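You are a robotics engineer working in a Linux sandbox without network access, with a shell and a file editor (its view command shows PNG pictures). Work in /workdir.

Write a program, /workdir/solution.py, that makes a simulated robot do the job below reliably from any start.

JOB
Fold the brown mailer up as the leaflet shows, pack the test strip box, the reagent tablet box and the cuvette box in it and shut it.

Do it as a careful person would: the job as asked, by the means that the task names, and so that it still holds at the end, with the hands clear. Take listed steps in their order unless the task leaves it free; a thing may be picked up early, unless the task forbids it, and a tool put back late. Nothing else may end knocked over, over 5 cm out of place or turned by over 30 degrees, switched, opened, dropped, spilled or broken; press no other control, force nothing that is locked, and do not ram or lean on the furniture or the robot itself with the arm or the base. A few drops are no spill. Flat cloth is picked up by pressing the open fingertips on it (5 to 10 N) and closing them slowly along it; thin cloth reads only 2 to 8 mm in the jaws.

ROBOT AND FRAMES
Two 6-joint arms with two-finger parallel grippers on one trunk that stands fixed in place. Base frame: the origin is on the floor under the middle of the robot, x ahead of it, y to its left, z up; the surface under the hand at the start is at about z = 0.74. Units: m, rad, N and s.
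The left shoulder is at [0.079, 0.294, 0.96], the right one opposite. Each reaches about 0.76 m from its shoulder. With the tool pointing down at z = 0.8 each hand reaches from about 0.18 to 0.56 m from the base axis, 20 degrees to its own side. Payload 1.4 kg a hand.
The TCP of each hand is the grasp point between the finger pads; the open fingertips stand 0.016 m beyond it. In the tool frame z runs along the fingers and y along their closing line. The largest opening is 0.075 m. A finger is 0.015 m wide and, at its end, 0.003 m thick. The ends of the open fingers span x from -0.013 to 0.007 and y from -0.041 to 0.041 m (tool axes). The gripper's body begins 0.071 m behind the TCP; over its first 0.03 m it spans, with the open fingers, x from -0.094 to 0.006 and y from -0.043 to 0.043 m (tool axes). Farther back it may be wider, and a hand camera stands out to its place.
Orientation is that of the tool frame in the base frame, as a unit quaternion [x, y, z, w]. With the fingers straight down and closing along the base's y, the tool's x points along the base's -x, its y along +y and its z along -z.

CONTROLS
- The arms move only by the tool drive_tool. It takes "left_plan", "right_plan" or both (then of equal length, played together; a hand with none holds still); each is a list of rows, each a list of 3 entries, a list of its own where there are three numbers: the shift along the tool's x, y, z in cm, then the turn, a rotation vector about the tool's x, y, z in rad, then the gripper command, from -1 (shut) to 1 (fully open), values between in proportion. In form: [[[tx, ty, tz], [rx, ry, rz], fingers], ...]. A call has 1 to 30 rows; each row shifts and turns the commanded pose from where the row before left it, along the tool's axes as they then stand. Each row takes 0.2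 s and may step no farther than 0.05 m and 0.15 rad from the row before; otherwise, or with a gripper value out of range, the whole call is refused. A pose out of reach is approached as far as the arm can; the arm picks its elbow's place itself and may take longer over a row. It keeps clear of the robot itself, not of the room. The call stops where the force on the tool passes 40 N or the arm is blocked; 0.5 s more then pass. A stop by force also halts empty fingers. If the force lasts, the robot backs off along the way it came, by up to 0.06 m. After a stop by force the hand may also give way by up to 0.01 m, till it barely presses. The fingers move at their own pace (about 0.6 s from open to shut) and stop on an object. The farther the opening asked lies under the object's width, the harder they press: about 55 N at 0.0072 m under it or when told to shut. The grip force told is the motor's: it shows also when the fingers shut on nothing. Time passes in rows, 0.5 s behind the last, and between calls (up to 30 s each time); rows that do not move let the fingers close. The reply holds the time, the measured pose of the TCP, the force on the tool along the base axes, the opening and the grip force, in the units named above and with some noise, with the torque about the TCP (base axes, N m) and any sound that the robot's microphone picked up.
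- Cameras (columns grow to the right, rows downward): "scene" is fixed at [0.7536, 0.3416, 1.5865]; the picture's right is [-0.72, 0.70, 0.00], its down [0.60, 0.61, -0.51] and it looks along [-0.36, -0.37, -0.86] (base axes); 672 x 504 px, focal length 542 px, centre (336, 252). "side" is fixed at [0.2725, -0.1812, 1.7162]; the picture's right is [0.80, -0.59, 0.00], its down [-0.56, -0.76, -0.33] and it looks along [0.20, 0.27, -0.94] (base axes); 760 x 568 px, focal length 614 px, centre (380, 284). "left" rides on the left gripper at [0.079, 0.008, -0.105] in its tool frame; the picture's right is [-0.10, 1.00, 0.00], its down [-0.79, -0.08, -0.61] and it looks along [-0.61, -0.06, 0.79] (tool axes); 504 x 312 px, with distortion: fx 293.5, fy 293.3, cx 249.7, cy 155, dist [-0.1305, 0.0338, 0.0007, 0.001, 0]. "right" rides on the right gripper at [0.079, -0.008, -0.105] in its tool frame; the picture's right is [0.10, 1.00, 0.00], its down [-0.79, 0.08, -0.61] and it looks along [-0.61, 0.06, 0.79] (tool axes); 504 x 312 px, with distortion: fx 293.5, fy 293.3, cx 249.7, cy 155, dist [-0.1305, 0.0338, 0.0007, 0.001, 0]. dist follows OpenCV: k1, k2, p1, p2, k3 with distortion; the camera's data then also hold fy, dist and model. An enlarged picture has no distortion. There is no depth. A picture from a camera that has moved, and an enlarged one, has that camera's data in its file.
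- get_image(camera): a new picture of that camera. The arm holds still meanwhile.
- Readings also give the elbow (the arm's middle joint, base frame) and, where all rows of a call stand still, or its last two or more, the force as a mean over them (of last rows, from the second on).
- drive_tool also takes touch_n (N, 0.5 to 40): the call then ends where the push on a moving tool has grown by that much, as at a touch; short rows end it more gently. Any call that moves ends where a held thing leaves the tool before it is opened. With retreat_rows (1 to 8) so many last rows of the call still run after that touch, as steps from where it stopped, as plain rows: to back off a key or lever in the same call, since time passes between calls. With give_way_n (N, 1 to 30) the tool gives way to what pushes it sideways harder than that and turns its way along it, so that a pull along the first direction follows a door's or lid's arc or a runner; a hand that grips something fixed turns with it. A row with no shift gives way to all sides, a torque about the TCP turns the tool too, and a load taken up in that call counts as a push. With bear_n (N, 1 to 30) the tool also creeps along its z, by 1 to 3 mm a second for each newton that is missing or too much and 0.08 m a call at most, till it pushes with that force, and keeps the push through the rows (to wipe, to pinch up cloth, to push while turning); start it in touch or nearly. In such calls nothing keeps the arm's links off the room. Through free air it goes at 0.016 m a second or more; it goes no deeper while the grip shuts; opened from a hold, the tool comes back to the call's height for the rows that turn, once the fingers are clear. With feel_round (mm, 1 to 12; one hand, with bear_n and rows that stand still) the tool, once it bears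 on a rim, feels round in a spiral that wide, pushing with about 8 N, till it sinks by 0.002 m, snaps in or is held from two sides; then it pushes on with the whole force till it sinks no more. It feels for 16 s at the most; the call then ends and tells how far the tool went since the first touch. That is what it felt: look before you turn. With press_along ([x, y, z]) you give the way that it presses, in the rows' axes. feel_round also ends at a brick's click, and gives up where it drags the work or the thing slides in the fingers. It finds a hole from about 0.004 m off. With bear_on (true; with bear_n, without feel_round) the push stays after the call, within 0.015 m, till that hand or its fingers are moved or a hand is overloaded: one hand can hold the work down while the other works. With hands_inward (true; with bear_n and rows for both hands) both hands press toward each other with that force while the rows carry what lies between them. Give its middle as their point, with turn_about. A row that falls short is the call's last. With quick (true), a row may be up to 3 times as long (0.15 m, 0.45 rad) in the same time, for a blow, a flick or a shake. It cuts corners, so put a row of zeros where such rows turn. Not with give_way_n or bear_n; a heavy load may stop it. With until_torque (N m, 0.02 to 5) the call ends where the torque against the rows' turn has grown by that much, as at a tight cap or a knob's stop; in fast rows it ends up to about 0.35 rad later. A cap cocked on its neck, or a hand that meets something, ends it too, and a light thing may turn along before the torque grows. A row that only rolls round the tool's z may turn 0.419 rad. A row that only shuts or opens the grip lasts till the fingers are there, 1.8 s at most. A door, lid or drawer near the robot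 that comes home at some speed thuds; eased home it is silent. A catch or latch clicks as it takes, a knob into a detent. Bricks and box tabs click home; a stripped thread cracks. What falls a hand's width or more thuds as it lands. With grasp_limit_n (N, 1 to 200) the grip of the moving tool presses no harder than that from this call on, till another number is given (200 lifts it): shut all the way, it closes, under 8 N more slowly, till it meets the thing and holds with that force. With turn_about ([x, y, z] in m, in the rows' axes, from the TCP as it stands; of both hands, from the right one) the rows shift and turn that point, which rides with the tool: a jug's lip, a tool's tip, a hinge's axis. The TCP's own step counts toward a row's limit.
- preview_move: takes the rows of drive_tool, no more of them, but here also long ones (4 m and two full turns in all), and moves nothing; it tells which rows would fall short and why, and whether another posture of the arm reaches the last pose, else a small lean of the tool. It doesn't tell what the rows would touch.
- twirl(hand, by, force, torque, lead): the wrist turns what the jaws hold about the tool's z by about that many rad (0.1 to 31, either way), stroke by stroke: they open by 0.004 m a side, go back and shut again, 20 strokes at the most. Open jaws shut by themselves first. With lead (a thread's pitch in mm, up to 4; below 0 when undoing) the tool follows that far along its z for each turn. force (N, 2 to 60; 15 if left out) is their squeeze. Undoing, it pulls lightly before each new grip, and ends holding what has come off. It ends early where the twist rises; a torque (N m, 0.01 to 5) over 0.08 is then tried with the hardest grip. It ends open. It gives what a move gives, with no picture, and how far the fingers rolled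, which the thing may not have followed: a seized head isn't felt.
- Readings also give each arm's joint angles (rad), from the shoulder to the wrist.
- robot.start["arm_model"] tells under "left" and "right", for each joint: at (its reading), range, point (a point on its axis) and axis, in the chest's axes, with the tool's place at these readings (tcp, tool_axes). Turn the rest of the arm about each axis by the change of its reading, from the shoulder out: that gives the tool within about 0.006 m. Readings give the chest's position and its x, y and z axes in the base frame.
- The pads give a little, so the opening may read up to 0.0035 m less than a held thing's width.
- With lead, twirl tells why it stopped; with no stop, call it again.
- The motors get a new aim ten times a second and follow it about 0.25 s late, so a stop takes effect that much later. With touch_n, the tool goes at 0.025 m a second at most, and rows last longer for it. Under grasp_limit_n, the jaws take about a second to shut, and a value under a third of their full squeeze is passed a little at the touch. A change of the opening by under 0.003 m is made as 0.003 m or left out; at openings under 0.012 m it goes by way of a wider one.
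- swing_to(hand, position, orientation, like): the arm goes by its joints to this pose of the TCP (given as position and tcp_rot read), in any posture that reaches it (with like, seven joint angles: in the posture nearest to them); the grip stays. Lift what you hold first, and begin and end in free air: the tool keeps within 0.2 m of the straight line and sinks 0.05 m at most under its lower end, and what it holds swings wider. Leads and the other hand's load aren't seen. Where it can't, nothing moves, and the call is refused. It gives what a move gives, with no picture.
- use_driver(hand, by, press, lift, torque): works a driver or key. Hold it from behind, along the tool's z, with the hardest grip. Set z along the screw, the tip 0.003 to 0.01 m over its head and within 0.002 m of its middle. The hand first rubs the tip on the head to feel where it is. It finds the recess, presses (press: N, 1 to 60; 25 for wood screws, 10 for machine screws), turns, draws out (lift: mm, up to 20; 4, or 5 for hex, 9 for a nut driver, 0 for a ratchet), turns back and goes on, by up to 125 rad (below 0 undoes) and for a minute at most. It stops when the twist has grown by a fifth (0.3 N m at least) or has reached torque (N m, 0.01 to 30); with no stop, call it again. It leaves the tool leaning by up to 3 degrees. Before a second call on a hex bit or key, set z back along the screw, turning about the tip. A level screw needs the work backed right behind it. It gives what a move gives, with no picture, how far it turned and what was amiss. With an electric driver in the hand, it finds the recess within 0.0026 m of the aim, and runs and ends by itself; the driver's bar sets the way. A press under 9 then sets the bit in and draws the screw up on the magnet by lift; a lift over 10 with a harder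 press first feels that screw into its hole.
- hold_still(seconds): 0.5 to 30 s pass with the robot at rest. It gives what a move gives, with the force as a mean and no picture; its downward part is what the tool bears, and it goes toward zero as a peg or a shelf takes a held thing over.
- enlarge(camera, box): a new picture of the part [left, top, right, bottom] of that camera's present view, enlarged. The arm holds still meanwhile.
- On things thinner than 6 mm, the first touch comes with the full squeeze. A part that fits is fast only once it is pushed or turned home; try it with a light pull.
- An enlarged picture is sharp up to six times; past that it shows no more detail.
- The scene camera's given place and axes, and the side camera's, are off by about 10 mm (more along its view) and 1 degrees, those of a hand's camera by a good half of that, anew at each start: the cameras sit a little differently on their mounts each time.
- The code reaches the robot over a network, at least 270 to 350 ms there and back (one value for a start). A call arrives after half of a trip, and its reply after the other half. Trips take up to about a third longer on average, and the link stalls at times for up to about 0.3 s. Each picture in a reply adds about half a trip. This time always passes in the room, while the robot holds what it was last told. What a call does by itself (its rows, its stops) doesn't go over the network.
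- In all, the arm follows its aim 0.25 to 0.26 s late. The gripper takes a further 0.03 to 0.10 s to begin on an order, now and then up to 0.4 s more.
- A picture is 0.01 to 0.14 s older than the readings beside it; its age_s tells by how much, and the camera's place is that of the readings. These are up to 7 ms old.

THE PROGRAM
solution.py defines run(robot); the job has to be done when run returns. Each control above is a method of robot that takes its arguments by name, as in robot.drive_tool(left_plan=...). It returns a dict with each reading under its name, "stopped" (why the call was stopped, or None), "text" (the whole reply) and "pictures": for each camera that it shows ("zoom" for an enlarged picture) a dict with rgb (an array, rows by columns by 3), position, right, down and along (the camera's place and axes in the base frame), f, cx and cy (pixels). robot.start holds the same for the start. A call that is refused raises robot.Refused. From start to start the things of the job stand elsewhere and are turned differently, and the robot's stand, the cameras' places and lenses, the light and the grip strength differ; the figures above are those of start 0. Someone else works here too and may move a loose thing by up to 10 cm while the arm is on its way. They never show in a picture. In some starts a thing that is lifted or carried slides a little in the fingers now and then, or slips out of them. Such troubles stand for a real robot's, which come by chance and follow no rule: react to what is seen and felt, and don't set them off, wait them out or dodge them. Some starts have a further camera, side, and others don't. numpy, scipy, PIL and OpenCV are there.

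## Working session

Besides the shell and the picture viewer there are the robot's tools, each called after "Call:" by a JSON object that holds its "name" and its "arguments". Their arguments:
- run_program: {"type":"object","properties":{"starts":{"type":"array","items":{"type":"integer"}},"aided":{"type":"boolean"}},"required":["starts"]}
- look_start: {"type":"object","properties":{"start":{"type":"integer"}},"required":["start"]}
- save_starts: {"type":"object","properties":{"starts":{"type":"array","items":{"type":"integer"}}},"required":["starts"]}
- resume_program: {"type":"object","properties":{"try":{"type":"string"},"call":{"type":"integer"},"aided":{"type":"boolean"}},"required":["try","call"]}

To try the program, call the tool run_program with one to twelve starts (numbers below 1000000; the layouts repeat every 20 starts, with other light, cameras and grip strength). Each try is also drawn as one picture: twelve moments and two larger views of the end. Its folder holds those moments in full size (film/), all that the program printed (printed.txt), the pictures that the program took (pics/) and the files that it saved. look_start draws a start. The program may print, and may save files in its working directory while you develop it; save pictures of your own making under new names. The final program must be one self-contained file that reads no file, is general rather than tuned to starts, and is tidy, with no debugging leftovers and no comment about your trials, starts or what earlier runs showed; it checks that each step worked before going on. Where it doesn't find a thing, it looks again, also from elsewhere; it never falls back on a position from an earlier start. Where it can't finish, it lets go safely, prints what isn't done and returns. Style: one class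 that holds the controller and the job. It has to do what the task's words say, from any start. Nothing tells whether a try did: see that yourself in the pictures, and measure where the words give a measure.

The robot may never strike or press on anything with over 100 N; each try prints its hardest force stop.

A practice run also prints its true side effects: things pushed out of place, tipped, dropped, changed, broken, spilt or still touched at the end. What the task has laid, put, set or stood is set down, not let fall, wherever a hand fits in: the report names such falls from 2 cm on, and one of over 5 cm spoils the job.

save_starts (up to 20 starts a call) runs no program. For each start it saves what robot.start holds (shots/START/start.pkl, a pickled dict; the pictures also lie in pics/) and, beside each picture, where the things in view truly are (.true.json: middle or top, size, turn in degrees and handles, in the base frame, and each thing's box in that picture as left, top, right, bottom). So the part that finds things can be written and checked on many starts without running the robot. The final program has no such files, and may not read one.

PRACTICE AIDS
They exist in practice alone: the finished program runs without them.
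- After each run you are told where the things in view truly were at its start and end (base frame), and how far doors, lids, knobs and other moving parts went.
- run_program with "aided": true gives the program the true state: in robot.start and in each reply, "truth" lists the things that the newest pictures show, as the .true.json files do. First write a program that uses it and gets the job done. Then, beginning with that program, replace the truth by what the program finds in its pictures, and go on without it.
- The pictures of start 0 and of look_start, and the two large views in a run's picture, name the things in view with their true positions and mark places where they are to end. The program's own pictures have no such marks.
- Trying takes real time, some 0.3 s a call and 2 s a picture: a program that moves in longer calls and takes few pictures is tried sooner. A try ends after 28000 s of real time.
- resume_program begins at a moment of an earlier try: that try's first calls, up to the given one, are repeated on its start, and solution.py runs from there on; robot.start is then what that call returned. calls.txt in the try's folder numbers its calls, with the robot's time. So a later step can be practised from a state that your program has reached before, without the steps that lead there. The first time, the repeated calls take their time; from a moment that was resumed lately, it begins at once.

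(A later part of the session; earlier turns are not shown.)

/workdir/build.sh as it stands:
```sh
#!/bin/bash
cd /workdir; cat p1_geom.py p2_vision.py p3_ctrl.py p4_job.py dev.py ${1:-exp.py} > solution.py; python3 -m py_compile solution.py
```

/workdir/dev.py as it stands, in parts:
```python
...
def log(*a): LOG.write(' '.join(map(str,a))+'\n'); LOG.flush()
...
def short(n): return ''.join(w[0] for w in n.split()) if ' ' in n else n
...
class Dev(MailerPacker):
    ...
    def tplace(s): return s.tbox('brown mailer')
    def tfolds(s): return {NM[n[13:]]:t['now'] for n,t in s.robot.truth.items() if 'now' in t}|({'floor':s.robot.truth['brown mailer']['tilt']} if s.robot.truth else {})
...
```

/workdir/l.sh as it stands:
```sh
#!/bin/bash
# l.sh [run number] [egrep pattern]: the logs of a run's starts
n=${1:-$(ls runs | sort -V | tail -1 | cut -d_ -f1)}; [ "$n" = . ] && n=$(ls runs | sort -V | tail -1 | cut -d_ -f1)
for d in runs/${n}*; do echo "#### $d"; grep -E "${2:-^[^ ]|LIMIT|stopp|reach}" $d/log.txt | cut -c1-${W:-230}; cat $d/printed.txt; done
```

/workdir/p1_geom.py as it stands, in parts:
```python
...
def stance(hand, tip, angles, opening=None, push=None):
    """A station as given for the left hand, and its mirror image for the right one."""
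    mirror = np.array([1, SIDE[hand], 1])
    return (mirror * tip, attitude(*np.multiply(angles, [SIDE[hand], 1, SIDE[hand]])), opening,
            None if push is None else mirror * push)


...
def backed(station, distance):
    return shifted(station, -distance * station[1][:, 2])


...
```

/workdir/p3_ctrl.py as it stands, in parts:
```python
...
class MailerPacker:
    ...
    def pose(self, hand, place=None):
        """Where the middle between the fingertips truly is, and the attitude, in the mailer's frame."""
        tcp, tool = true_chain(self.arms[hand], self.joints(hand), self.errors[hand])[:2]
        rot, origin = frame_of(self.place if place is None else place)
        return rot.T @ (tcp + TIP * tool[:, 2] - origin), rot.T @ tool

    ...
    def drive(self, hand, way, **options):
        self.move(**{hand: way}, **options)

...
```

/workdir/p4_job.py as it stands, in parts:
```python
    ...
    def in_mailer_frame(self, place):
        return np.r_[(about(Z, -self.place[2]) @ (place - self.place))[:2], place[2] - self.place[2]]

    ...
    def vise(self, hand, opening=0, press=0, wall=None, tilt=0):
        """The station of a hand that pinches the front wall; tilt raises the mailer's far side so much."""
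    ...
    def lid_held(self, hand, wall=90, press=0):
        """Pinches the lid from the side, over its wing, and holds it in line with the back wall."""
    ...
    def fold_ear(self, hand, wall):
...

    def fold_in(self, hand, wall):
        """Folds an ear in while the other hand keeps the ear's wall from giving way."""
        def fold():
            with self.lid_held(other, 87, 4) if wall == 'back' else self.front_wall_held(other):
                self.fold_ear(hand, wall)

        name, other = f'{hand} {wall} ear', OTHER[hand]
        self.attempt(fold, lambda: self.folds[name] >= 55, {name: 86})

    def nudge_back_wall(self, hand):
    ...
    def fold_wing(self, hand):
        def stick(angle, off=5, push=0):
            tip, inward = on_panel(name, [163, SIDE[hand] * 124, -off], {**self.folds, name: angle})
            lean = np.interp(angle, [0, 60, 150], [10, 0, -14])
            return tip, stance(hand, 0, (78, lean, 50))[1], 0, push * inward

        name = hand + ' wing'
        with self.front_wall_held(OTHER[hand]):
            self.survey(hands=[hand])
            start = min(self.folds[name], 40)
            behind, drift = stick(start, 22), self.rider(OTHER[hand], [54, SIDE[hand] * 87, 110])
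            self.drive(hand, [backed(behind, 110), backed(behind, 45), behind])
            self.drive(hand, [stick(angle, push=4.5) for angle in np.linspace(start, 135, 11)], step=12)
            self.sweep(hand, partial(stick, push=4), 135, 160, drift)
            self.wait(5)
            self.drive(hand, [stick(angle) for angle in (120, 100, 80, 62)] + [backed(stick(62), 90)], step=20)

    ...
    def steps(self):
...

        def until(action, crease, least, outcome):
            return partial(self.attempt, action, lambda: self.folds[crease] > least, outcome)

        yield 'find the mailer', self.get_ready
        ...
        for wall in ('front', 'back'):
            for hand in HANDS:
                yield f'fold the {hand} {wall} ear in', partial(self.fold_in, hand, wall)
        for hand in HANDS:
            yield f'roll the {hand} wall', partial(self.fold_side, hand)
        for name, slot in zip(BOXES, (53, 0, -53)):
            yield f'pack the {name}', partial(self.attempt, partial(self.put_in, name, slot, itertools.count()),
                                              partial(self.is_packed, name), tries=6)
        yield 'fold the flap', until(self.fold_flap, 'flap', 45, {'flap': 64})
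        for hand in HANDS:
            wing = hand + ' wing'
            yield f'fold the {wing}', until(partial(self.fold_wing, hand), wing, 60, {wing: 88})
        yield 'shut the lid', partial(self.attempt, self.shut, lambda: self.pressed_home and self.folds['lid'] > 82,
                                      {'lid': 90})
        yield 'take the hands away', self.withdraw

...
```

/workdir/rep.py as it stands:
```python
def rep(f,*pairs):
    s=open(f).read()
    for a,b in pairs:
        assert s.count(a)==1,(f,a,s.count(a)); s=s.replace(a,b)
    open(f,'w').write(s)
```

Call:
{"name": "resume_program", "arguments": {"try": "085_start134", "call": 315, "aided": true}}

```text
start 134: the program crashed; ended at 633 s after 28 calls; force stops 0; side effects: kit box front is still touched; picture: runs/105_start134/film.png
truly, at the start (base frame, m): brown mailer middle [0.413, -0.045, 0.741], turned -88.0 degrees; test strip box middle [0.427, 0.297, 0.748], turned -49.0 degrees; brown mailer inside top [0.417, -0.045, 0.743], turned -88.0 degrees; reagent tablet box middle [0.573, 0.173, 0.749], turned 158.0 degrees; cuvette box middle [0.584, -0.242, 0.748], turned 28.0 degrees; brown mailer front wall middle [0.329, -0.048, 0.741], turned to 0.0 degrees (shut 90.0, open 0.0); brown mailer right front ear middle [0.334, -0.166, 0.741], turned to -0.0 degrees (shut 90.0, open 0.0); brown mailer left front ear middle [0.326, 0.071, 0.741], turned to -0.0 degrees (shut 90.0, open 0.0); brown mailer right outer wall middle [0.417, -0.174, 0.741], turned to -0.0 degrees (shut 90.0, open 0.0); brown mailer left wall top middle [0.407, 0.118, 0.741], turned to 0.0 degrees (shut 90.0, open 0.0); brown mailer left inner wall middle [0.406, 0.151, 0.741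], turned to 0.0 degrees (shut 90.0, open 0.0); brown mailer left outer wall middle [0.409, 0.084, 0.741], turned to -0.0 degrees (shut 90.0, open 0.0); brown mailer right wall top middle [0.419, -0.208, 0.741], turned to 0.0 degrees (shut 90.0, open 0.0); brown mailer right inner wall middle [0.42, -0.241, 0.741], turned to 0.0 degrees (shut 90.0, open 0.0); brown mailer back wall middle [0.498, -0.042, 0.741], turned to -0.0 degrees (shut 90.0, open 0.0); brown mailer right back ear middle [0.5, -0.161, 0.741], turned to 0.0 degrees (shut 90.0, open 0.0)
truly, at the end (base frame, m): brown mailer middle [0.367, 0.005, 0.755], turned -90.0 degrees; test strip box middle [0.374, 0.432, 0.748], turned -90.0 degrees; brown mailer inside top [0.371, 0.005, 0.756], turned -90.0 degrees; reagent tablet box middle [0.48, 0.432, 0.749], turned 90.0 degrees; cuvette box middle [0.373, -0.43, 0.748], turned 89.0 degrees; brown mailer right front ear middle [0.338, -0.093, 0.78], turned to 87.6 degrees (shut 90.0, open 0.0); brown mailer front wall middle [0.314, 0.002, 0.789], turned to 86.9 degrees (shut 90.0, open 0.0); brown mailer left inner wall middle [0.367, 0.2, 0.77], turned to -0.0 degrees (shut 90.0, open 0.0); brown mailer right back ear middle [0.403, -0.092, 0.776], turned to 89.6 degrees (shut 90.0, open 0.0); brown mailer right outer wall middle [0.368, -0.124, 0.747], turned to 3.0 degrees (shut 90.0, open 0.0); brown mailer left wall top middle [0.367, 0.167, 0.767], turned to 0.5 degrees (shut 90.0, open 0.0); brown mailer right wall top middle [0.368, -0.158, 0.746], turned to 0.7 degrees (shut 90.0, open 0.0); brown mailer back wall middle [0.426, 0.003, 0.78], turned to 85.7 degrees (shut 90.0, open 0.0); brown mailer left outer wall middle [0.367, 0.133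, 0.764], turned to 0.0 degrees (shut 90.0, open 0.0); brown mailer right lid wing middle [0.436, -0.112, 0.855], turned to 0.1 degrees (shut 90.0, open 0.0); brown mailer lid middle [0.435, -0.003, 0.862], turned to 4.3 degrees (shut 90.0, open 0.0)
truly, parts that move: brown mailer front wall turns from 90 (shut) to 0 (open) degrees: 0 at the start, 0 to 87.9 on the way, 86.9 at the end; brown mailer right front ear turns from 90 (shut) to 0 (open) degrees: -0 at the start, -0 to 87.6 on the way, 87.6 at the end; brown mailer left front ear turns from 90 (shut) to 0 (open) degrees: -0 at the start, -0 to 89.8 on the way, 89.8 at the end; brown mailer right outer wall turns from 90 (shut) to 0 (open) degrees: -0 at the start, -0 to 3 on the way, 3 at the end; brown mailer left wall top turns from 90 (shut) to 0 (open) degrees: 0 at the start, 0 to 0.5 on the way, 0.5 at the end; brown mailer left inner wall turns from 90 (shut) to 0 (open) degrees: 0 at the start, 0 to 0 on the way, -0 at the end; brown mailer left outer wall turns from 90 (shut) to 0 (open) degrees: -0 at the start, -0 to 0.1 on the way, 0 at the end; brown mailer right wall top turns from 90 (shut) to 0 (open) degrees: 0 at the start, 0 to 0.8 on the way, 0.7 at the end
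Traceback (most recent call last):
  File "solution.py", line 1608, in run
    d.roll_over('left'); d.p('rolled')
    ~~~~~~~~~~~^^^^^^^^
  File "solution.py", line 1305, in roll_over
    self.move(**{hand: [shifted(way[0], [0, k * 45, 62]), shifted(way[0], [0, k * 45, 2])],
    ~~~~~~~~~^^^^^^^^^^^^^^^^^^^^^^^^^^^^^^^^^^^^^^^^^^^^^^^^^^^^^^^^^^^^^^^^^^^^^^^^^^^^^^
  File "solution.py", line 1559, in move
    log(o,*ex,'>',s.state()); s.save('states')
                              ~~~~~~^^^^^^^^^^
  File "solution.py", line 1534, in save
    pickle.dump(d,open(name+'.pkl','ab' if name=='states' else 'wb'))
    ~~~~~~~~~~~^^^^^^^^^^^^^^^^^^^^^^^^^^^^^^^^^^^^^^^^^^^^^^^^^^^^^^
AttributeError: Can't get local object 'run.<locals>.<lambda>'
```

```bash
cd /workdir; W=200 ./l.sh . '.'
```

```text
#### runs/105_start134
P start front=87.3 back=80.4 lbe=86.6 lw=9.3 lid=6.0 floor=0.0 lt=0.5 li=-0.0 [-39.9 191.3 110.7] [-0.8  0.  -0.3] [0.1, -1.2, 1.0]
  #318 run:1601 |l [ 10 123 122] e[-0.2  0.6  0.2] F[2 2 1] g0.0 > front=87 rfe=88 lfe=90 back=80 rbe=90 lbe=87 lw=9 lid=6
  #319 run:1603 |l [ 60 123 122] e[-0.5  1.4  0.2] F[-3  0  1] g0.0 > back=72
P push 60 front=87.3 back=71.6 lbe=86.6 lw=9.3 lid=5.3 floor=0.0 lt=0.5 li=-0.0 [ 59.5 123.4 122.2] [-0.8 -1.  -0.3] [-2.7, 0.1, 0.6]
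  #322 run:1604 |l [ 20 122 121] e[ 0.4  0.  -0.8] F[ 3  2 -1] g0.0 > 
P off front=87.3 back=71.6 lbe=86.6 lw=9.3 lid=5.3 floor=0.0 lt=0.5 li=-0.0 [ 20.4 122.  121.2] [-0.8 -1.  -0.3] [3.0, 1.5, -0.7]
  #325 run:1603 |l [ 74 122 123] e[-1.  -0.1  0.5] F[-3 -1  0] g0.0 > back=66 lid=5
P push 75 front=87.3 back=66.3 lbe=86.6 lw=9.2 lid=4.8 floor=0.0 lt=0.5 li=-0.0 [ 74.  121.9 122.5] [-0.8 -1.  -0.3] [-3.1, -1.3, 0.3]
  #328 run:1604 |l [ 19 123 122] e[-0.8  0.6 -0.2] F[ 5  2 -2] g0.0 > 
P off front=87.3 back=66.3 lbe=86.6 lw=9.2 lid=4.8 floor=0.0 lt=0.5 li=-0.0 [ 19.2 122.6 121.8] [-0.8 -1.  -0.3] [5.0, 2.1, -2.2]
  #331 run:1603 |l [ 89 122 121] e[-1.1 -0.4 -0.6] F[-5  0  1] g0.0 > back=61
P push 90 front=87.3 back=60.9 lbe=86.6 lw=8.6 lid=4.3 floor=0.0 lt=0.5 li=-0.0 [ 88.9 121.6 121.4] [ 0.2 -1.  -0.3] [-5.0, 0.2, 1.0]
  #334 run:1604 |l [ 21 122 121] e[ 0.7 -0.4 -1. ] F[3 1 0] g0.0 > back=65
P off front=87.3 back=65.3 lbe=86.6 lw=8.6 lid=4.3 floor=0.0 lt=0.5 li=-0.0 [ 20.7 121.6 121. ] [ 0.2 -1.  -0.3] [2.8, 1.2, -0.5]
  #337 run:1605 |l [ 20 200 152] e[-0.1  0.2  1.6] F[-4 -2  0] g0.0 > 
  #338 nudge_back_wall:1289 |l [93 82 40] e[1.5 1.6 1.8] F[1 3 1] g0.0 > back=63 lw=17 U=1 V=-3 TH=-1
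  #339 nudge_back_wall:1290 |l [60 80 43] e[-0.2  0.4  2.9] F[6 5 0] g0.0 > back=92 lw=-1
  #340 nudge_back_wall:1291 |l [ 81 170  60] e[ 1.  -0.4  0.4] F[-2 -1  2] g0.0 > back=87
P nudged front=87.8 back=87.4 lbe=86.6 lw=-0.8 lid=4.3 floor=0.0 lt=0.5 li=-0.0 [ 81.  169.6  60.4] [ 0.2 -3.  -1.3] [-2.4, -0.8, 1.7]
  #343 roll_over:1305 |l [ -6 250  13] e[0.  0.  1.8] F[-2 -2  3] g0.0 |r [-53 -59  47] e[ 0.3 -1.2 -1.3] F[ 0  0 -2] g2.4 > ro=3 back=86 floor=6 U=-1
Traceback (most recent call last):
  File "solution.py", line 1608, in run
    d.roll_over('left'); d.p('rolled')
    ~~~~~~~~~~~^^^^^^^^
  File "solution.py", line 1305, in roll_over
    self.move(**{hand: [shifted(way[0], [0, k * 45, 62]), shifted(way[0], [0, k * 45, 2])],
    ~~~~~~~~~^^^^^^^^^^^^^^^^^^^^^^^^^^^^^^^^^^^^^^^^^^^^^^^^^^^^^^^^^^^^^^^^^^^^^^^^^^^^^^
  File "solution.py", line 1559, in move
    log(o,*ex,'>',s.state()); s.save('states')
                              ~~~~~~^^^^^^^^^^
  File "solution.py", line 1534, in save
    pickle.dump(d,open(name+'.pkl','ab' if name=='states' else 'wb'))
    ~~~~~~~~~~~^^^^^^^^^^^^^^^^^^^^^^^^^^^^^^^^^^^^^^^^^^^^^^^^^^^^^^
AttributeError: Can't get local object 'run.<locals>.<lambda>'
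```

```bash
cd /workdir && cat > exp.py <<'E'
class B(Dev):
    def p(s,w):
        for c in ('scene','side'):
            try: s.robot.get_image(camera=c)
            except s.robot.Refused: pass
        t=s.tfolds(); log('P',w,*[f'{short(k)}={t[k]:.1f}' for k in('front','back','left back ear','left wing','lid','floor','left top','left inner')],s.pose('left')[0],s.in_mailer_frame(s.tplace()),s.reading['left_wrist_force'])
def run(robot):
    d=B(robot,('085_start134',315)); d.clicks=0
    st=lambda u,v,z: stance('left',(u,v,z),(0,0,58),0)
    loose = d.vise('right', 30, wall=87)
    d.drive('right', [d.vise('right', wall=88), loose, loose, backed(loose, 80)])
    d.p('start')
    with d.lid_held('right',87,4):
        d.drive('left',[st(10,190,150),st(10,120,122)]); d.p('held')
        for u in (50,60,70,80):
            d.drive('left',[st(u,120-max(u-50,0)/4,122)]*2,step=12); d.p(f'push {u}')
            d.drive('left',[st(20,120,122)]*2,step=20); d.p('off')
        d.drive('left',st(20,200,150))
    d.p('released')
E
./build.sh
```

```text
(no output)
```

Call:
{"name": "resume_program", "arguments": {"try": "085_start134", "call": 315, "aided": true}}

```text
start 134: the program ran to its end; ended at 642 s after 37 calls; force stops 0; side effects: none; picture: runs/106_start134/film.png
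truly, at the start (base frame, m): brown mailer middle [0.413, -0.045, 0.741], turned -88.0 degrees; test strip box middle [0.427, 0.297, 0.748], turned -49.0 degrees; brown mailer inside top [0.417, -0.045, 0.743], turned -88.0 degrees; reagent tablet box middle [0.573, 0.173, 0.749], turned 158.0 degrees; cuvette box middle [0.584, -0.242, 0.748], turned 28.0 degrees; brown mailer front wall middle [0.329, -0.048, 0.741], turned to 0.0 degrees (shut 90.0, open 0.0); brown mailer right front ear middle [0.334, -0.166, 0.741], turned to -0.0 degrees (shut 90.0, open 0.0); brown mailer left front ear middle [0.326, 0.071, 0.741], turned to -0.0 degrees (shut 90.0, open 0.0); brown mailer right outer wall middle [0.417, -0.174, 0.741], turned to -0.0 degrees (shut 90.0, open 0.0); brown mailer left wall top middle [0.407, 0.118, 0.741], turned to 0.0 degrees (shut 90.0, open 0.0); brown mailer left inner wall middle [0.406, 0.151, 0.741], turned to 0.0 degrees (shut 90.0, open 0.0); brown mailer left outer wall middle [0.409, 0.084, 0.741], turned to -0.0 degrees (shut 90.0, open 0.0); brown mailer right wall top middle [0.419, -0.208, 0.741], turned to 0.0 degrees (shut 90.0, open 0.0); brown mailer right inner wall middle [0.42, -0.241, 0.741], turned to 0.0 degrees (shut 90.0, open 0.0); brown mailer back wall middle [0.498, -0.042, 0.741], turned to -0.0 degrees (shut 90.0, open 0.0); brown mailer right back ear middle [0.5, -0.161, 0.741], turned to 0.0 degrees (shut 90.0, open 0.0)
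truly, at the end (base frame, m): brown mailer middle [0.361, 0.005, 0.741], turned -90.0 degrees; test strip box middle [0.374, 0.432, 0.748], turned -90.0 degrees; brown mailer inside top [0.365, 0.005, 0.743], turned -90.0 degrees; reagent tablet box middle [0.48, 0.432, 0.749], turned 90.0 degrees; cuvette box middle [0.373, -0.43, 0.748], turned 89.0 degrees; brown mailer right lid wing middle [0.428, -0.105, 0.854], turned to -0.7 degrees (shut 90.0, open 0.0); brown mailer left lid wing middle [0.435, 0.113, 0.854], turned to -15.7 degrees (shut 90.0, open 0.0); brown mailer right back ear middle [0.396, -0.09, 0.774], turned to 89.6 degrees (shut 90.0, open 0.0); brown mailer left inner wall middle [0.362, 0.201, 0.742], turned to -0.0 degrees (shut 90.0, open 0.0); brown mailer left wall top middle [0.362, 0.168, 0.742], turned to 0.5 degrees (shut 90.0, open 0.0); brown mailer right inner wall middle [0.36, -0.191, 0.742], turned to -0.0 degrees (shut 90.0, open 0.0); brown mailer left back ear middle [0.397, 0.101, 0.774], turned to 86.6 degrees (shut 90.0, open 0.0); brown mailer right wall top middle [0.36, -0.158, 0.742], turned to 0.7 degrees (shut 90.0, open 0.0); brown mailer tuck flap middle [0.432, 0.005, 0.933], turned to 0.7 degrees (shut 90.0, open 0.0); brown mailer right outer wall middle [0.36, -0.124, 0.742], turned to 0.2 degrees (shut 90.0, open 0.0); brown mailer left outer wall middle [0.362, 0.134, 0.742], turned to 0.1 degrees (shut 90.0, open 0.0)
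truly, parts that move: brown mailer front wall turns from 90 (shut) to 0 (open) degrees: 0 at the start, 0 to 87.3 on the way, 85.6 at the end; brown mailer right front ear turns from 90 (shut) to 0 (open) degrees: -0 at the start, -0 to 87.6 on the way, 87.6 at the end; brown mailer left front ear turns from 90 (shut) to 0 (open) degrees: -0 at the start, -0 to 89.8 on the way, 89.7 at the end; brown mailer right outer wall turns from 90 (shut) to 0 (open) degrees: -0 at the start, -0 to 0.4 on the way, 0.2 at the end; brown mailer left wall top turns from 90 (shut) to 0 (open) degrees: 0 at the start, 0 to 0.5 on the way, 0.5 at the end; brown mailer left inner wall turns from 90 (shut) to 0 (open) degrees: 0 at the start, 0 to 0 on the way, -0 at the end; brown mailer left outer wall turns from 90 (shut) to 0 (open) degrees: -0 at the start, -0 to 0.1 on the way, 0.1 at the end; brown mailer right wall top turns from 90 (shut) to 0 (open) degrees: 0 at the start, 0 to 0.8 on the way, 0.7 at the end
```

```bash
cd /workdir; W=200 ./l.sh . '.'
```

```text
#### runs/106_start134
  #316 run:1601 |r [ -59 -100   98] e[ 0.5  1.  -0.1] F[-1  0 -3] g30.5 > front=86 rfe=88 lfe=90 back=80 rbe=90 lbe=87 lw=9 lid=6
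P start front=85.6 back=80.4 lbe=86.6 lw=9.3 lid=6.0 floor=0.0 lt=0.5 li=-0.0 [-40.  191.3 110.6] [ 0.2 -0.  -0.3] [-0.2, -0.5, 1.4]
  #319 lid_held:1250 |r [ 69 -71 118] e[-0.5  1.   0.6] F[ 1  0 -3] g40.6 > 
  #320 lid_held:1251 |r [ 69 -71 118] e[-0.5  1.4  0.1] F[0 1 0] g2.2 > back=78 lid=4 U=-5
  #321 lid_held:1254 |r [ 59 -72 118] e[-1.3  0.1 -0.8] F[ 4 -1  1] g2.2 > back=82 lid=5 U=-7 V=-2
  #322 run:1604 |l [ 10 123 123] e[-0.1  2.7  1. ] F[ 3  1 -1] g0.0 > 
P held front=85.6 back=81.7 lbe=86.6 lw=9.4 lid=5.4 floor=0.0 lt=0.5 li=-0.0 [  9.9 122.7 123. ] [-6.8 -2.  -0.3] [3.4, 1.3, -1.4]
  #325 run:1606 |l [ 48 121 122] e[-1.8  0.9 -0.2] F[-4  0  0] g0.0 > lw=-10
P push 50 front=85.6 back=81.3 lbe=86.6 lw=-9.9 lid=5.6 floor=0.0 lt=0.5 li=-0.0 [ 48.2 120.9 121.8] [-6.8 -2.  -0.3] [-3.5, 0.1, 0.0]
  #328 run:1607 |l [ 20 121 122] e[ 0.5  1.3 -0.3] F[ 2  1 -2] g0.0 > lw=-2
P off front=85.6 back=81.3 lbe=86.6 lw=-1.7 lid=5.6 floor=0.0 lt=0.5 li=-0.0 [ 20.5 121.3 121.7] [-6.8 -2.  -0.3] [2.0, 1.0, -1.5]
  #331 run:1606 |l [ 57 119 122] e[-3.   1.6 -0.4] F[-5 -1  1] g0.0 > lw=-18 TH=-1
P push 60 front=85.6 back=80.7 lbe=86.6 lw=-17.8 lid=5.9 floor=0.0 lt=0.5 li=-0.0 [ 57.  119.1 121.6] [-7.8 -2.  -1.3] [-5.1, -1.1, 0.6]
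  #334 run:1607 |l [ 21 121 121] e[ 0.6  1.  -0.9] F[ 2  0 -1] g0.0 > lw=-3
P off front=85.6 back=80.7 lbe=86.6 lw=-2.7 lid=6.0 floor=0.0 lt=0.5 li=-0.0 [ 20.6 121.  121.1] [-6.8 -2.  -1.3] [1.7, 0.3, -0.6]
  #337 run:1606 |l [ 67 116 122] e[-3.5  1.1 -0.3] F[-4  0  0] g0.0 > back=80 lw=-26
P push 70 front=85.6 back=80.2 lbe=86.6 lw=-26.3 lid=6.6 floor=0.0 lt=0.5 li=-0.0 [ 66.5 116.1 121.7] [-6.8 -2.  -1.3] [-4.2, 0.3, 0.2]
  #340 run:1607 |l [ 19 121 122] e[-1.1  0.9  0.4] F[ 5  1 -1] g0.0 > lw=-10
P off front=85.6 back=80.3 lbe=86.6 lw=-10.1 lid=6.6 floor=0.0 lt=0.5 li=-0.0 [ 18.9 120.9 122.4] [-6.8 -2.  -1.3] [5.4, 1.3, -1.1]
  #343 run:1606 |l [ 75 113 121] e[-4.6  0.7 -0.9] F[-5  0  1] g0.0 > lw=-35 lid=7
P push 80 front=85.6 back=79.8 lbe=86.6 lw=-35.1 lid=6.9 floor=0.0 lt=0.5 li=-0.0 [ 75.4 113.2 121.1] [-6.8 -2.  -1.3] [-5.3, -0.2, 0.7]
  #346 run:1607 |l [ 20 121 121] e[ 0.   1.1 -0.9] F[ 3  0 -2] g0.0 > lw=-16
P off front=85.6 back=79.8 lbe=86.6 lw=-15.7 lid=6.9 floor=0.0 lt=0.5 li=-0.0 [ 20.  121.1 121.1] [-6.8 -2.  -1.3] [2.9, 0.5, -1.6]
  #349 run:1608 |l [ 22 200 152] e[2.1 0.  2. ] F[-3 -2  0] g0.0 > 
  #350 lid_held:1257 |r [  61 -165  154] e[-0.6  0.7  1.5] F[-5  3  0] g24.0 > 
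P released front=85.6 back=79.9 lbe=86.6 lw=-15.7 lid=7.0 floor=0.0 lt=0.5 li=-0.0 [ 22.3 200.  152. ] [-6.8 -2.  -0.3] [-2.4, -0.5, 0.1]
```

```bash
cd /workdir && cat > e1.py <<'E'
from rep import rep
rep('p4_job.py',
('''    def fold_in(self, hand, wall):
''','''    def straighten_wing(self):
        """Pushes back the wing that served as a handle, which would else catch the rising side wall."""
        def stick(u, v=120, z=122):
            return stance('left', (u, v, z), (0, 0, 58), 0)

        self.drive('left', [stick(10, 190, 150), stick(10)])
        self.drive('left', [stick(54), stick(54), stick(20), stick(20, 200, 150)], step=20)
        self.folds['left wing'] = 0

    def fold_in(self, hand, wall):
'''),
('''                self.fold_ear(hand, wall)

''','''                self.fold_ear(hand, wall)
                if name == 'left back ear':
                    self.straighten_wing()

'''),
('''[stick(angle, push=4.5) for angle in np.linspace(start, 135, 11)], step=12)''',
'''[stick(angle, push=np.interp(angle, [55, 85], [6.5, 4.5]))
                              for angle in np.linspace(start, 135, 11)], step=12)'''),
('''        def until(action, crease, least, outcome):
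            return partial(self.attempt, action, lambda: self.folds[crease] > least, outcome)
''','''        def until(action, crease, least, outcome, wish=0):
            """Folds a crease to its least angle, and at first tries for so many degrees more."""
            angles = (least + share * wish for share in (1, 1, 0.5, 0))
            return partial(self.attempt, action, lambda: self.folds[crease] > next(angles), outcome)
'''),
("until(self.fold_flap, 'flap', 45, {'flap': 64})","until(self.fold_flap, 'flap', 45, {'flap': 64}, 10)"))
E
PYTHONPATH=. python3 e1.py; printf 'def run(robot):\n    Dev(robot).go()\n' > exp.py; ./build.sh; grep -h -A40 "^== 16" runs/08[35]*/log.txt | grep -E "^S " | grep -o "flap=[0-9()]*" | tr '\n' ' '; echo; grep -A22 "^== 9" runs/085_start134/log.txt | cut -c1-190
```

```text
flap=62 flap=62 flap=60 flap=60 flap=67 flap=67 flap=59 flap=59 flap=56 flap=64 flap=64 flap=60(64) flap=64 flap=64 flap=61 flap=61 flap=57 flap=57 flap=62 flap=62 flap=55 flap=55 flap=60 flap=60 flap=66 flap=66 flap=59 flap=59 flap=50 flap=50 flap=61 flap=61 flap=60 flap=60 flap=59 flap=59 flap=59 flap=63 flap=63 flap=60 flap=60 flap=59 flap=59 flap=65 flap=65 flap=61 flap=61 flap=60 flap=59 flap=59 
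== 9 fold the left back ear in: call 268 t 499 real 1020
  #269 lid_held:1250 |r [ 58 -72 121] e[-0.1  0.4  2.6] F[ 2 -2  1] g39.6 > V=-1
  #270 lid_held:1251 |r [ 57 -71 120] e[-0.8  1.4  2. ] F[1 0 0] g2.2 > back=83 lid=5 U=-7
  #271 lid_held:1254 |r [ 60 -71 119] e[-0.1  0.8  0.3] F[-5  2  2] g2.2 > back=82
  #272 fold_ear:1270 |l [ 92 129  33] e[1.3 0.8 1.4] F[-4  1  3] g0.0 > 
  #273 fold_ear:1271 |l [33 67 41] e[ 3.7 -1.9  3.1] F[-3  1  2] g0.0 > lbe=148 U=-9
  #274 wait > lid=6
  #275 fold_ear:1273 |l [-10 168 104] e[ 1.1 -0.1 -0.1] F[ 3  0 -2] g0.0 > lbe=87
  #276 lid_held:1257 |r [  63 -166  153] e[ 0.9 -0.2  0.9] F[-4  3  1] g24.0 > 
  #277 survey:885 |l [-29 159 171] e[ 0.7 -0.9  0.5] F[-4  2 -2] g74.9 |r [ -30 -159  171] e[-0.1  0.6  0.7] F[-2  1  0] g74.9 > 
  #280 survey:885 |l [  9 169 170] e[-0.5 -1.3 -0.2] F[2 0 1] g74.9 |r [   9 -169  170] e[-0.7  0.7 -0.3] F[1 1 0] g74.9 > 
  #283 survey:885 |l [-40 190 110] e[ 0.3  0.1 -0.1] F[-1  0  0] g74.9 |r [ -39 -191  111] e[ 0.9 -0.6  0.5] F[1 0 2] g74.9 > 
S #287 [381.5   2.9   0.5] err [ 0.5  1.  -0.3] front=85 rfe=88 lfe=90 back=81 rbe=-11 lbe=87(90) lw=10(13) lid=6
== 10 fold the right back ear in: call 287 t 541 real 1107
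  #288 lid_held:1250 |l [ 65  71 117] e[-1.7 -1.1 -0.4] F[1 1 1] g39.8 > 
  #289 lid_held:1251 |l [ 65  71 118] e[-1.6 -0.9  0.3] F[-2 -1 -1] g2.2 > back=79 lw=3 lid=4 U=-7
  #290 lid_held:1254 |l [ 58  72 117] e[-2.5 -0.3 -1.1] F[4 2 2] g2.2 > back=82 V=2
  #291 fold_ear:1270 |r [  92 -126   30] e[-0.8  1.1 -0.4] F[-4 -1  2] g0.0 > 
  #292 fold_ear:1271 |r [ 33 -69  42] e[2.4 0.2 2.2] F[-4 -2  2] g0.0 > back=80 rbe=153 lid=6 U=-12
  #293 wait > 
  #294 fold_ear:1273 |r [  -8 -168  105] e[ 0.6 -0.7  0.2] F[ 2  0 -2] g0.0 > rbe=90
  #295 lid_held:1257 |l [ 62 166 152] e[-0.4  0.5 -0. ] F[-3 -2 -1] g24.0 > lw=9 U=-10
  #296 survey:885 |l [-29 159 171] e[ 1.4 -0.8  0.9] F[-3  1  0] g74.9 |r [ -30 -160  170] e[0.3 0.3 0.2] F[-2  0  0] g74.9 > 
```

```bash
cd /workdir && sed -i 's/\[stick(54), stick(54), stick(20)/[stick(57), stick(57), stick(20)/' p4_job.py && ./build.sh && python3 -c "import ast;ast.parse(open('solution.py').read())"
```

```text
(no output)
```

Call:
{"name": "run_program", "arguments": {"starts": [152,153,154,155,156,157,158,159,140,141,142,143], "aided": true}}

```text
start 152: the program ran to its end; ended at 1061 s after 571 calls; force stops 0; side effects: none; picture: runs/107_start152/film.png
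truly, at the start (base frame, m): brown mailer middle [0.344, -0.038, 0.741], turned -81.0 degrees; test strip box middle [0.371, 0.296, 0.748], turned 109.0 degrees; brown mailer inside top [0.348, -0.037, 0.743], turned -81.0 degrees; reagent tablet box middle [0.458, 0.351, 0.749], turned -21.0 degrees; cuvette box middle [0.601, -0.268, 0.748], turned 114.0 degrees; brown mailer left inner wall middle [0.315, 0.156, 0.741], turned to 0.0 degrees (shut 90.0, open 0.0); brown mailer front wall middle [0.261, -0.05, 0.741], turned to 0.0 degrees (shut 90.0, open 0.0); brown mailer left wall top middle [0.32, 0.123, 0.741], turned to 0.0 degrees (shut 90.0, open 0.0); brown mailer left outer wall middle [0.325, 0.09, 0.741], turned to -0.0 degrees (shut 90.0, open 0.0); brown mailer right outer wall middle [0.364, -0.165, 0.741], turned to -0.0 degrees (shut 90.0, open 0.0); brown mailer right front ear middle [0.28, -0.167, 0.741], turned to -0.0 degrees (shut 90.0, open 0.0); brown mailer left back ear middle [0.409, 0.092, 0.741], turned to 0.0 degrees (shut 90.0, open 0.0); brown mailer back wall middle [0.428, -0.025, 0.741], turned to -0.0 degrees (shut 90.0, open 0.0); brown mailer right wall top middle [0.369, -0.199, 0.741], turned to 0.0 degrees (shut 90.0, open 0.0); brown mailer right back ear middle [0.444, -0.142, 0.741], turned to 0.0 degrees (shut 90.0, open 0.0); brown mailer left front ear middle [0.244, 0.067, 0.741], turned to -0.0 degrees (shut 90.0, open 0.0)
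truly, at the end (base frame, m): brown mailer middle [0.362, 0.002, 0.741], turned -88.0 degrees; test strip box middle [0.369, 0.059, 0.751], turned 92.0 degrees; brown mailer inside top [0.366, 0.003, 0.743], turned -88.0 degrees; reagent tablet box middle [0.368, 0.005, 0.752], turned -88.0 degrees; cuvette box middle [0.367, -0.051, 0.751], turned 91.0 degrees; brown mailer left wall top middle [0.359, 0.098, 0.803], turned to 80.4 degrees (shut 90.0, open 0.0); brown mailer right wall top middle [0.366, -0.093, 0.803], turned to 80.7 degrees (shut 90.0, open 0.0); brown mailer left front ear middle [0.328, 0.096, 0.771], turned to 89.5 degrees (shut 90.0, open 0.0); brown mailer right front ear middle [0.335, -0.094, 0.771], turned to 89.5 degrees (shut 90.0, open 0.0); brown mailer left outer wall middle [0.359, 0.101, 0.772], turned to 89.6 degrees (shut 90.0, open 0.0); brown mailer left lid wing middle [0.36, 0.089, 0.778], turned to 91.3 degrees (shut 90.0, open 0.0); brown mailer left inner wall middle [0.359, 0.094, 0.774], turned to 98.8 degrees (shut 90.0, open 0.0); brown mailer right outer wall middle [0.366, -0.096, 0.772], turned to 89.6 degrees (shut 90.0, open 0.0); brown mailer right lid wing middle [0.367, -0.083, 0.778], turned to 92.9 degrees (shut 90.0, open 0.0); brown mailer right inner wall middle [0.366, -0.089, 0.774], turned to 98.5 degrees (shut 90.0, open 0.0); brown mailer left back ear middle [0.388, 0.099, 0.77], turned to 89.5 degrees (shut 90.0, open 0.0)
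truly, parts that move: brown mailer left inner wall turns from 90 (shut) to 0 (open) degrees: 0 at the start, 0 to 109.8 on the way, 98.8 at the end; brown mailer front wall turns from 90 (shut) to 0 (open) degrees: 0 at the start, 0 to 146.3 on the way, 89.2 at the end; brown mailer left wall top turns from 90 (shut) to 0 (open) degrees: 0 at the start, 0 to 98.1 on the way, 80.4 at the end; brown mailer left outer wall turns from 90 (shut) to 0 (open) degrees: -0 at the start, -0.1 to 90.4 on the way, 89.6 at the end; brown mailer right outer wall turns from 90 (shut) to 0 (open) degrees: -0 at the start, -0.1 to 90.4 on the way, 89.6 at the end; brown mailer right front ear turns from 90 (shut) to 0 (open) degrees: -0 at the start, -27.4 to 153.2 on the way, 89.5 at the end; brown mailer left back ear turns from 90 (shut) to 0 (open) degrees: 0 at the start, -12 to 150 on the way, 89.5 at the end; brown mailer back wall turns from 90 (shut) to 0 (open) degrees: -0 at the start, -0 to 148.3 on the way, 91.2 at the end

start 153: the program ran to its end; ended at 1033 s after 558 calls; force stops 0; side effects: none; picture: runs/107_start153/film.png
truly, at the start (base frame, m): brown mailer middle [0.336, 0.113, 0.741], turned -90.0 degrees; test strip box middle [0.413, 0.35, 0.748], turned -130.0 degrees; brown mailer inside top [0.34, 0.113, 0.743], turned -90.0 degrees; reagent tablet box middle [0.529, 0.331, 0.749], turned -122.0 degrees; cuvette box middle [0.541, -0.074, 0.748], turned 86.0 degrees; brown mailer right front ear middle [0.252, -0.005, 0.741], turned to -0.0 degrees (shut 90.0, open 0.0); brown mailer right outer wall middle [0.335, -0.016, 0.741], turned to -0.0 degrees (shut 90.0, open 0.0); brown mailer right wall top middle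 [0.335, -0.05, 0.741], turned to 0.0 degrees (shut 90.0, open 0.0); brown mailer right inner wall middle [0.335, -0.083, 0.741], turned to 0.0 degrees (shut 90.0, open 0.0); brown mailer left outer wall middle [0.337, 0.242, 0.741], turned to -0.0 degrees (shut 90.0, open 0.0); brown mailer front wall middle [0.252, 0.114, 0.741], turned to -0.0 degrees (shut 90.0, open 0.0); brown mailer left wall top middle [0.337, 0.276, 0.741], turned to 0.0 degrees (shut 90.0, open 0.0); brown mailer left front ear middle [0.254, 0.233, 0.741], turned to -0.0 degrees (shut 90.0, open 0.0); brown mailer left inner wall middle [0.337, 0.309, 0.741], turned to 0.0 degrees (shut 90.0, open 0.0); brown mailer right back ear middle [0.418, -0.006, 0.741], turned to 0.0 degrees (shut 90.0, open 0.0); brown mailer left back ear middle [0.42, 0.231, 0.741], turned to 0.0 degrees (shut 90.0, open 0.0)
truly, at the end (base frame, m): brown mailer middle [0.378, 0.001, 0.741], turned -89.0 degrees; test strip box middle [0.379, 0.058, 0.751], turned -89.0 degrees; reagent tablet box middle [0.384, 0.003, 0.752], turned -89.0 degrees; cuvette box middle [0.382, -0.052, 0.751], turned 91.0 degrees; brown mailer left wall top middle [0.376, 0.096, 0.803], turned to 80.5 degrees (shut 90.0, open 0.0); brown mailer right wall top middle [0.38, -0.095, 0.803], turned to 80.8 degrees (shut 90.0, open 0.0); brown mailer right front ear middle [0.35, -0.095, 0.771], turned to 89.5 degrees (shut 90.0, open 0.0); brown mailer left front ear middle [0.345, 0.095, 0.771], turned to 89.5 degrees (shut 90.0, open 0.0); brown mailer left outer wall middle [0.375, 0.099, 0.772], turned to 89.6 degrees (shut 90.0, open 0.0); brown mailer right outer wall middle [0.38, -0.098, 0.772], turned to 89.6 degrees (shut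 90.0, open 0.0); brown mailer left lid wing middle [0.377, 0.086, 0.778], turned to 92.8 degrees (shut 90.0, open 0.0); brown mailer left inner wall middle [0.376, 0.092, 0.774], turned to 98.7 degrees (shut 90.0, open 0.0); brown mailer right lid wing middle [0.381, -0.086, 0.778], turned to 92.1 degrees (shut 90.0, open 0.0); brown mailer right inner wall middle [0.38, -0.091, 0.774], turned to 98.5 degrees (shut 90.0, open 0.0); brown mailer left back ear middle [0.405, 0.096, 0.77], turned to 89.5 degrees (shut 90.0, open 0.0); brown mailer lid middle [0.378, 0.001, 0.8], turned to 91.2 degrees (shut 90.0, open 0.0)
truly, parts that move: brown mailer right front ear turns from 90 (shut) to 0 (open) degrees: -0 at the start, -23 to 152.9 on the way, 89.5 at the end; brown mailer right outer wall turns from 90 (shut) to 0 (open) degrees: -0 at the start, -0.1 to 90.4 on the way, 89.6 at the end; brown mailer right wall top turns from 90 (shut) to 0 (open) degrees: 0 at the start, 0 to 98 on the way, 80.8 at the end; brown mailer right inner wall turns from 90 (shut) to 0 (open) degrees: 0 at the start, 0 to 110.2 on the way, 98.5 at the end; brown mailer left outer wall turns from 90 (shut) to 0 (open) degrees: -0 at the start, -0.1 to 90.4 on the way, 89.6 at the end; brown mailer front wall turns from 90 (shut) to 0 (open) degrees: -0 at the start, -0 to 144.7 on the way, 89.2 at the end; brown mailer left wall top turns from 90 (shut) to 0 (open) degrees: 0 at the start, 0 to 97.4 on the way, 80.5 at the end; brown mailer left front ear turns from 90 (shut) to 0 (open) degrees: -0 at the start, -23 to 150.5 on the way, 89.5 at the end

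start 154: the program ran to its end; ended at 1095 s after 600 calls; force stops 0; side effects: none; picture: runs/107_start154/film.png
truly, at the start (base frame, m): brown mailer middle [0.413, -0.045, 0.741], turned -88.0 degrees; test strip box middle [0.427, 0.297, 0.748], turned -49.0 degrees; brown mailer inside top [0.417, -0.045, 0.743], turned -88.0 degrees; reagent tablet box middle [0.573, 0.173, 0.749], turned 158.0 degrees; cuvette box middle [0.584, -0.242, 0.748], turned 28.0 degrees; brown mailer right front ear middle [0.334, -0.166, 0.741], turned to -0.0 degrees (shut 90.0, open 0.0); brown mailer front wall middle [0.329, -0.048, 0.741], turned to 0.0 degrees (shut 90.0, open 0.0); brown mailer right outer wall middle [0.417, -0.174, 0.741], turned to -0.0 degrees (shut 90.0, open 0.0); brown mailer right wall top middle [0.419, -0.208, 0.741], turned to 0.0 degrees (shut 90.0, open 0.0); brown mailer left front ear middle [0.326, 0.071, 0.741], turned to -0.0 degrees (shut 90.0, open 0.0); brown mailer right inner wall middle [0.42, -0.241, 0.741], turned to 0.0 degrees (shut 90.0, open 0.0); brown mailer left wall top middle [0.407, 0.118, 0.741], turned to 0.0 degrees (shut 90.0, open 0.0); brown mailer left inner wall middle [0.406, 0.151, 0.741], turned to 0.0 degrees (shut 90.0, open 0.0); brown mailer left outer wall middle [0.409, 0.084, 0.741], turned to -0.0 degrees (shut 90.0, open 0.0); brown mailer right back ear middle [0.5, -0.161, 0.741], turned to 0.0 degrees (shut 90.0, open 0.0); brown mailer back wall middle [0.498, -0.042, 0.741], turned to -0.0 degrees (shut 90.0, open 0.0)
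truly, at the end (base frame, m): brown mailer middle [0.375, 0.014, 0.741], turned -87.0 degrees; test strip box middle [0.374, 0.07, 0.751], turned -88.0 degrees; brown mailer inside top [0.379, 0.014, 0.743], turned -87.0 degrees; reagent tablet box middle [0.379, 0.014, 0.752], turned 92.0 degrees; cuvette box middle [0.379, -0.041, 0.751], turned 92.0 degrees; brown mailer left wall top middle [0.37, 0.109, 0.803], turned to 81.1 degrees (shut 90.0, open 0.0); brown mailer right wall top middle [0.379, -0.081, 0.803], turned to 80.6 degrees (shut 90.0, open 0.0); brown mailer left front ear middle [0.34, 0.107, 0.771], turned to 89.5 degrees (shut 90.0, open 0.0); brown mailer left outer wall middle [0.37, 0.112, 0.772], turned to 89.6 degrees (shut 90.0, open 0.0); brown mailer left lid wing middle [0.371, 0.101, 0.778], turned to 89.9 degrees (shut 90.0, open 0.0); brown mailer left inner wall middle [0.37, 0.105, 0.774], turned to 98.1 degrees (shut 90.0, open 0.0); brown mailer right front ear middle [0.348, -0.083, 0.771], turned to 89.5 degrees (shut 90.0, open 0.0); brown mailer right outer wall middle [0.379, -0.085, 0.772], turned to 89.6 degrees (shut 90.0, open 0.0); brown mailer right lid wing middle [0.379, -0.072, 0.778], turned to 92.7 degrees (shut 90.0, open 0.0); brown mailer right inner wall middle [0.379, -0.078, 0.774], turned to 98.7 degrees (shut 90.0, open 0.0); brown mailer left back ear middle [0.4, 0.11, 0.77], turned to 89.5 degrees (shut 90.0, open 0.0)
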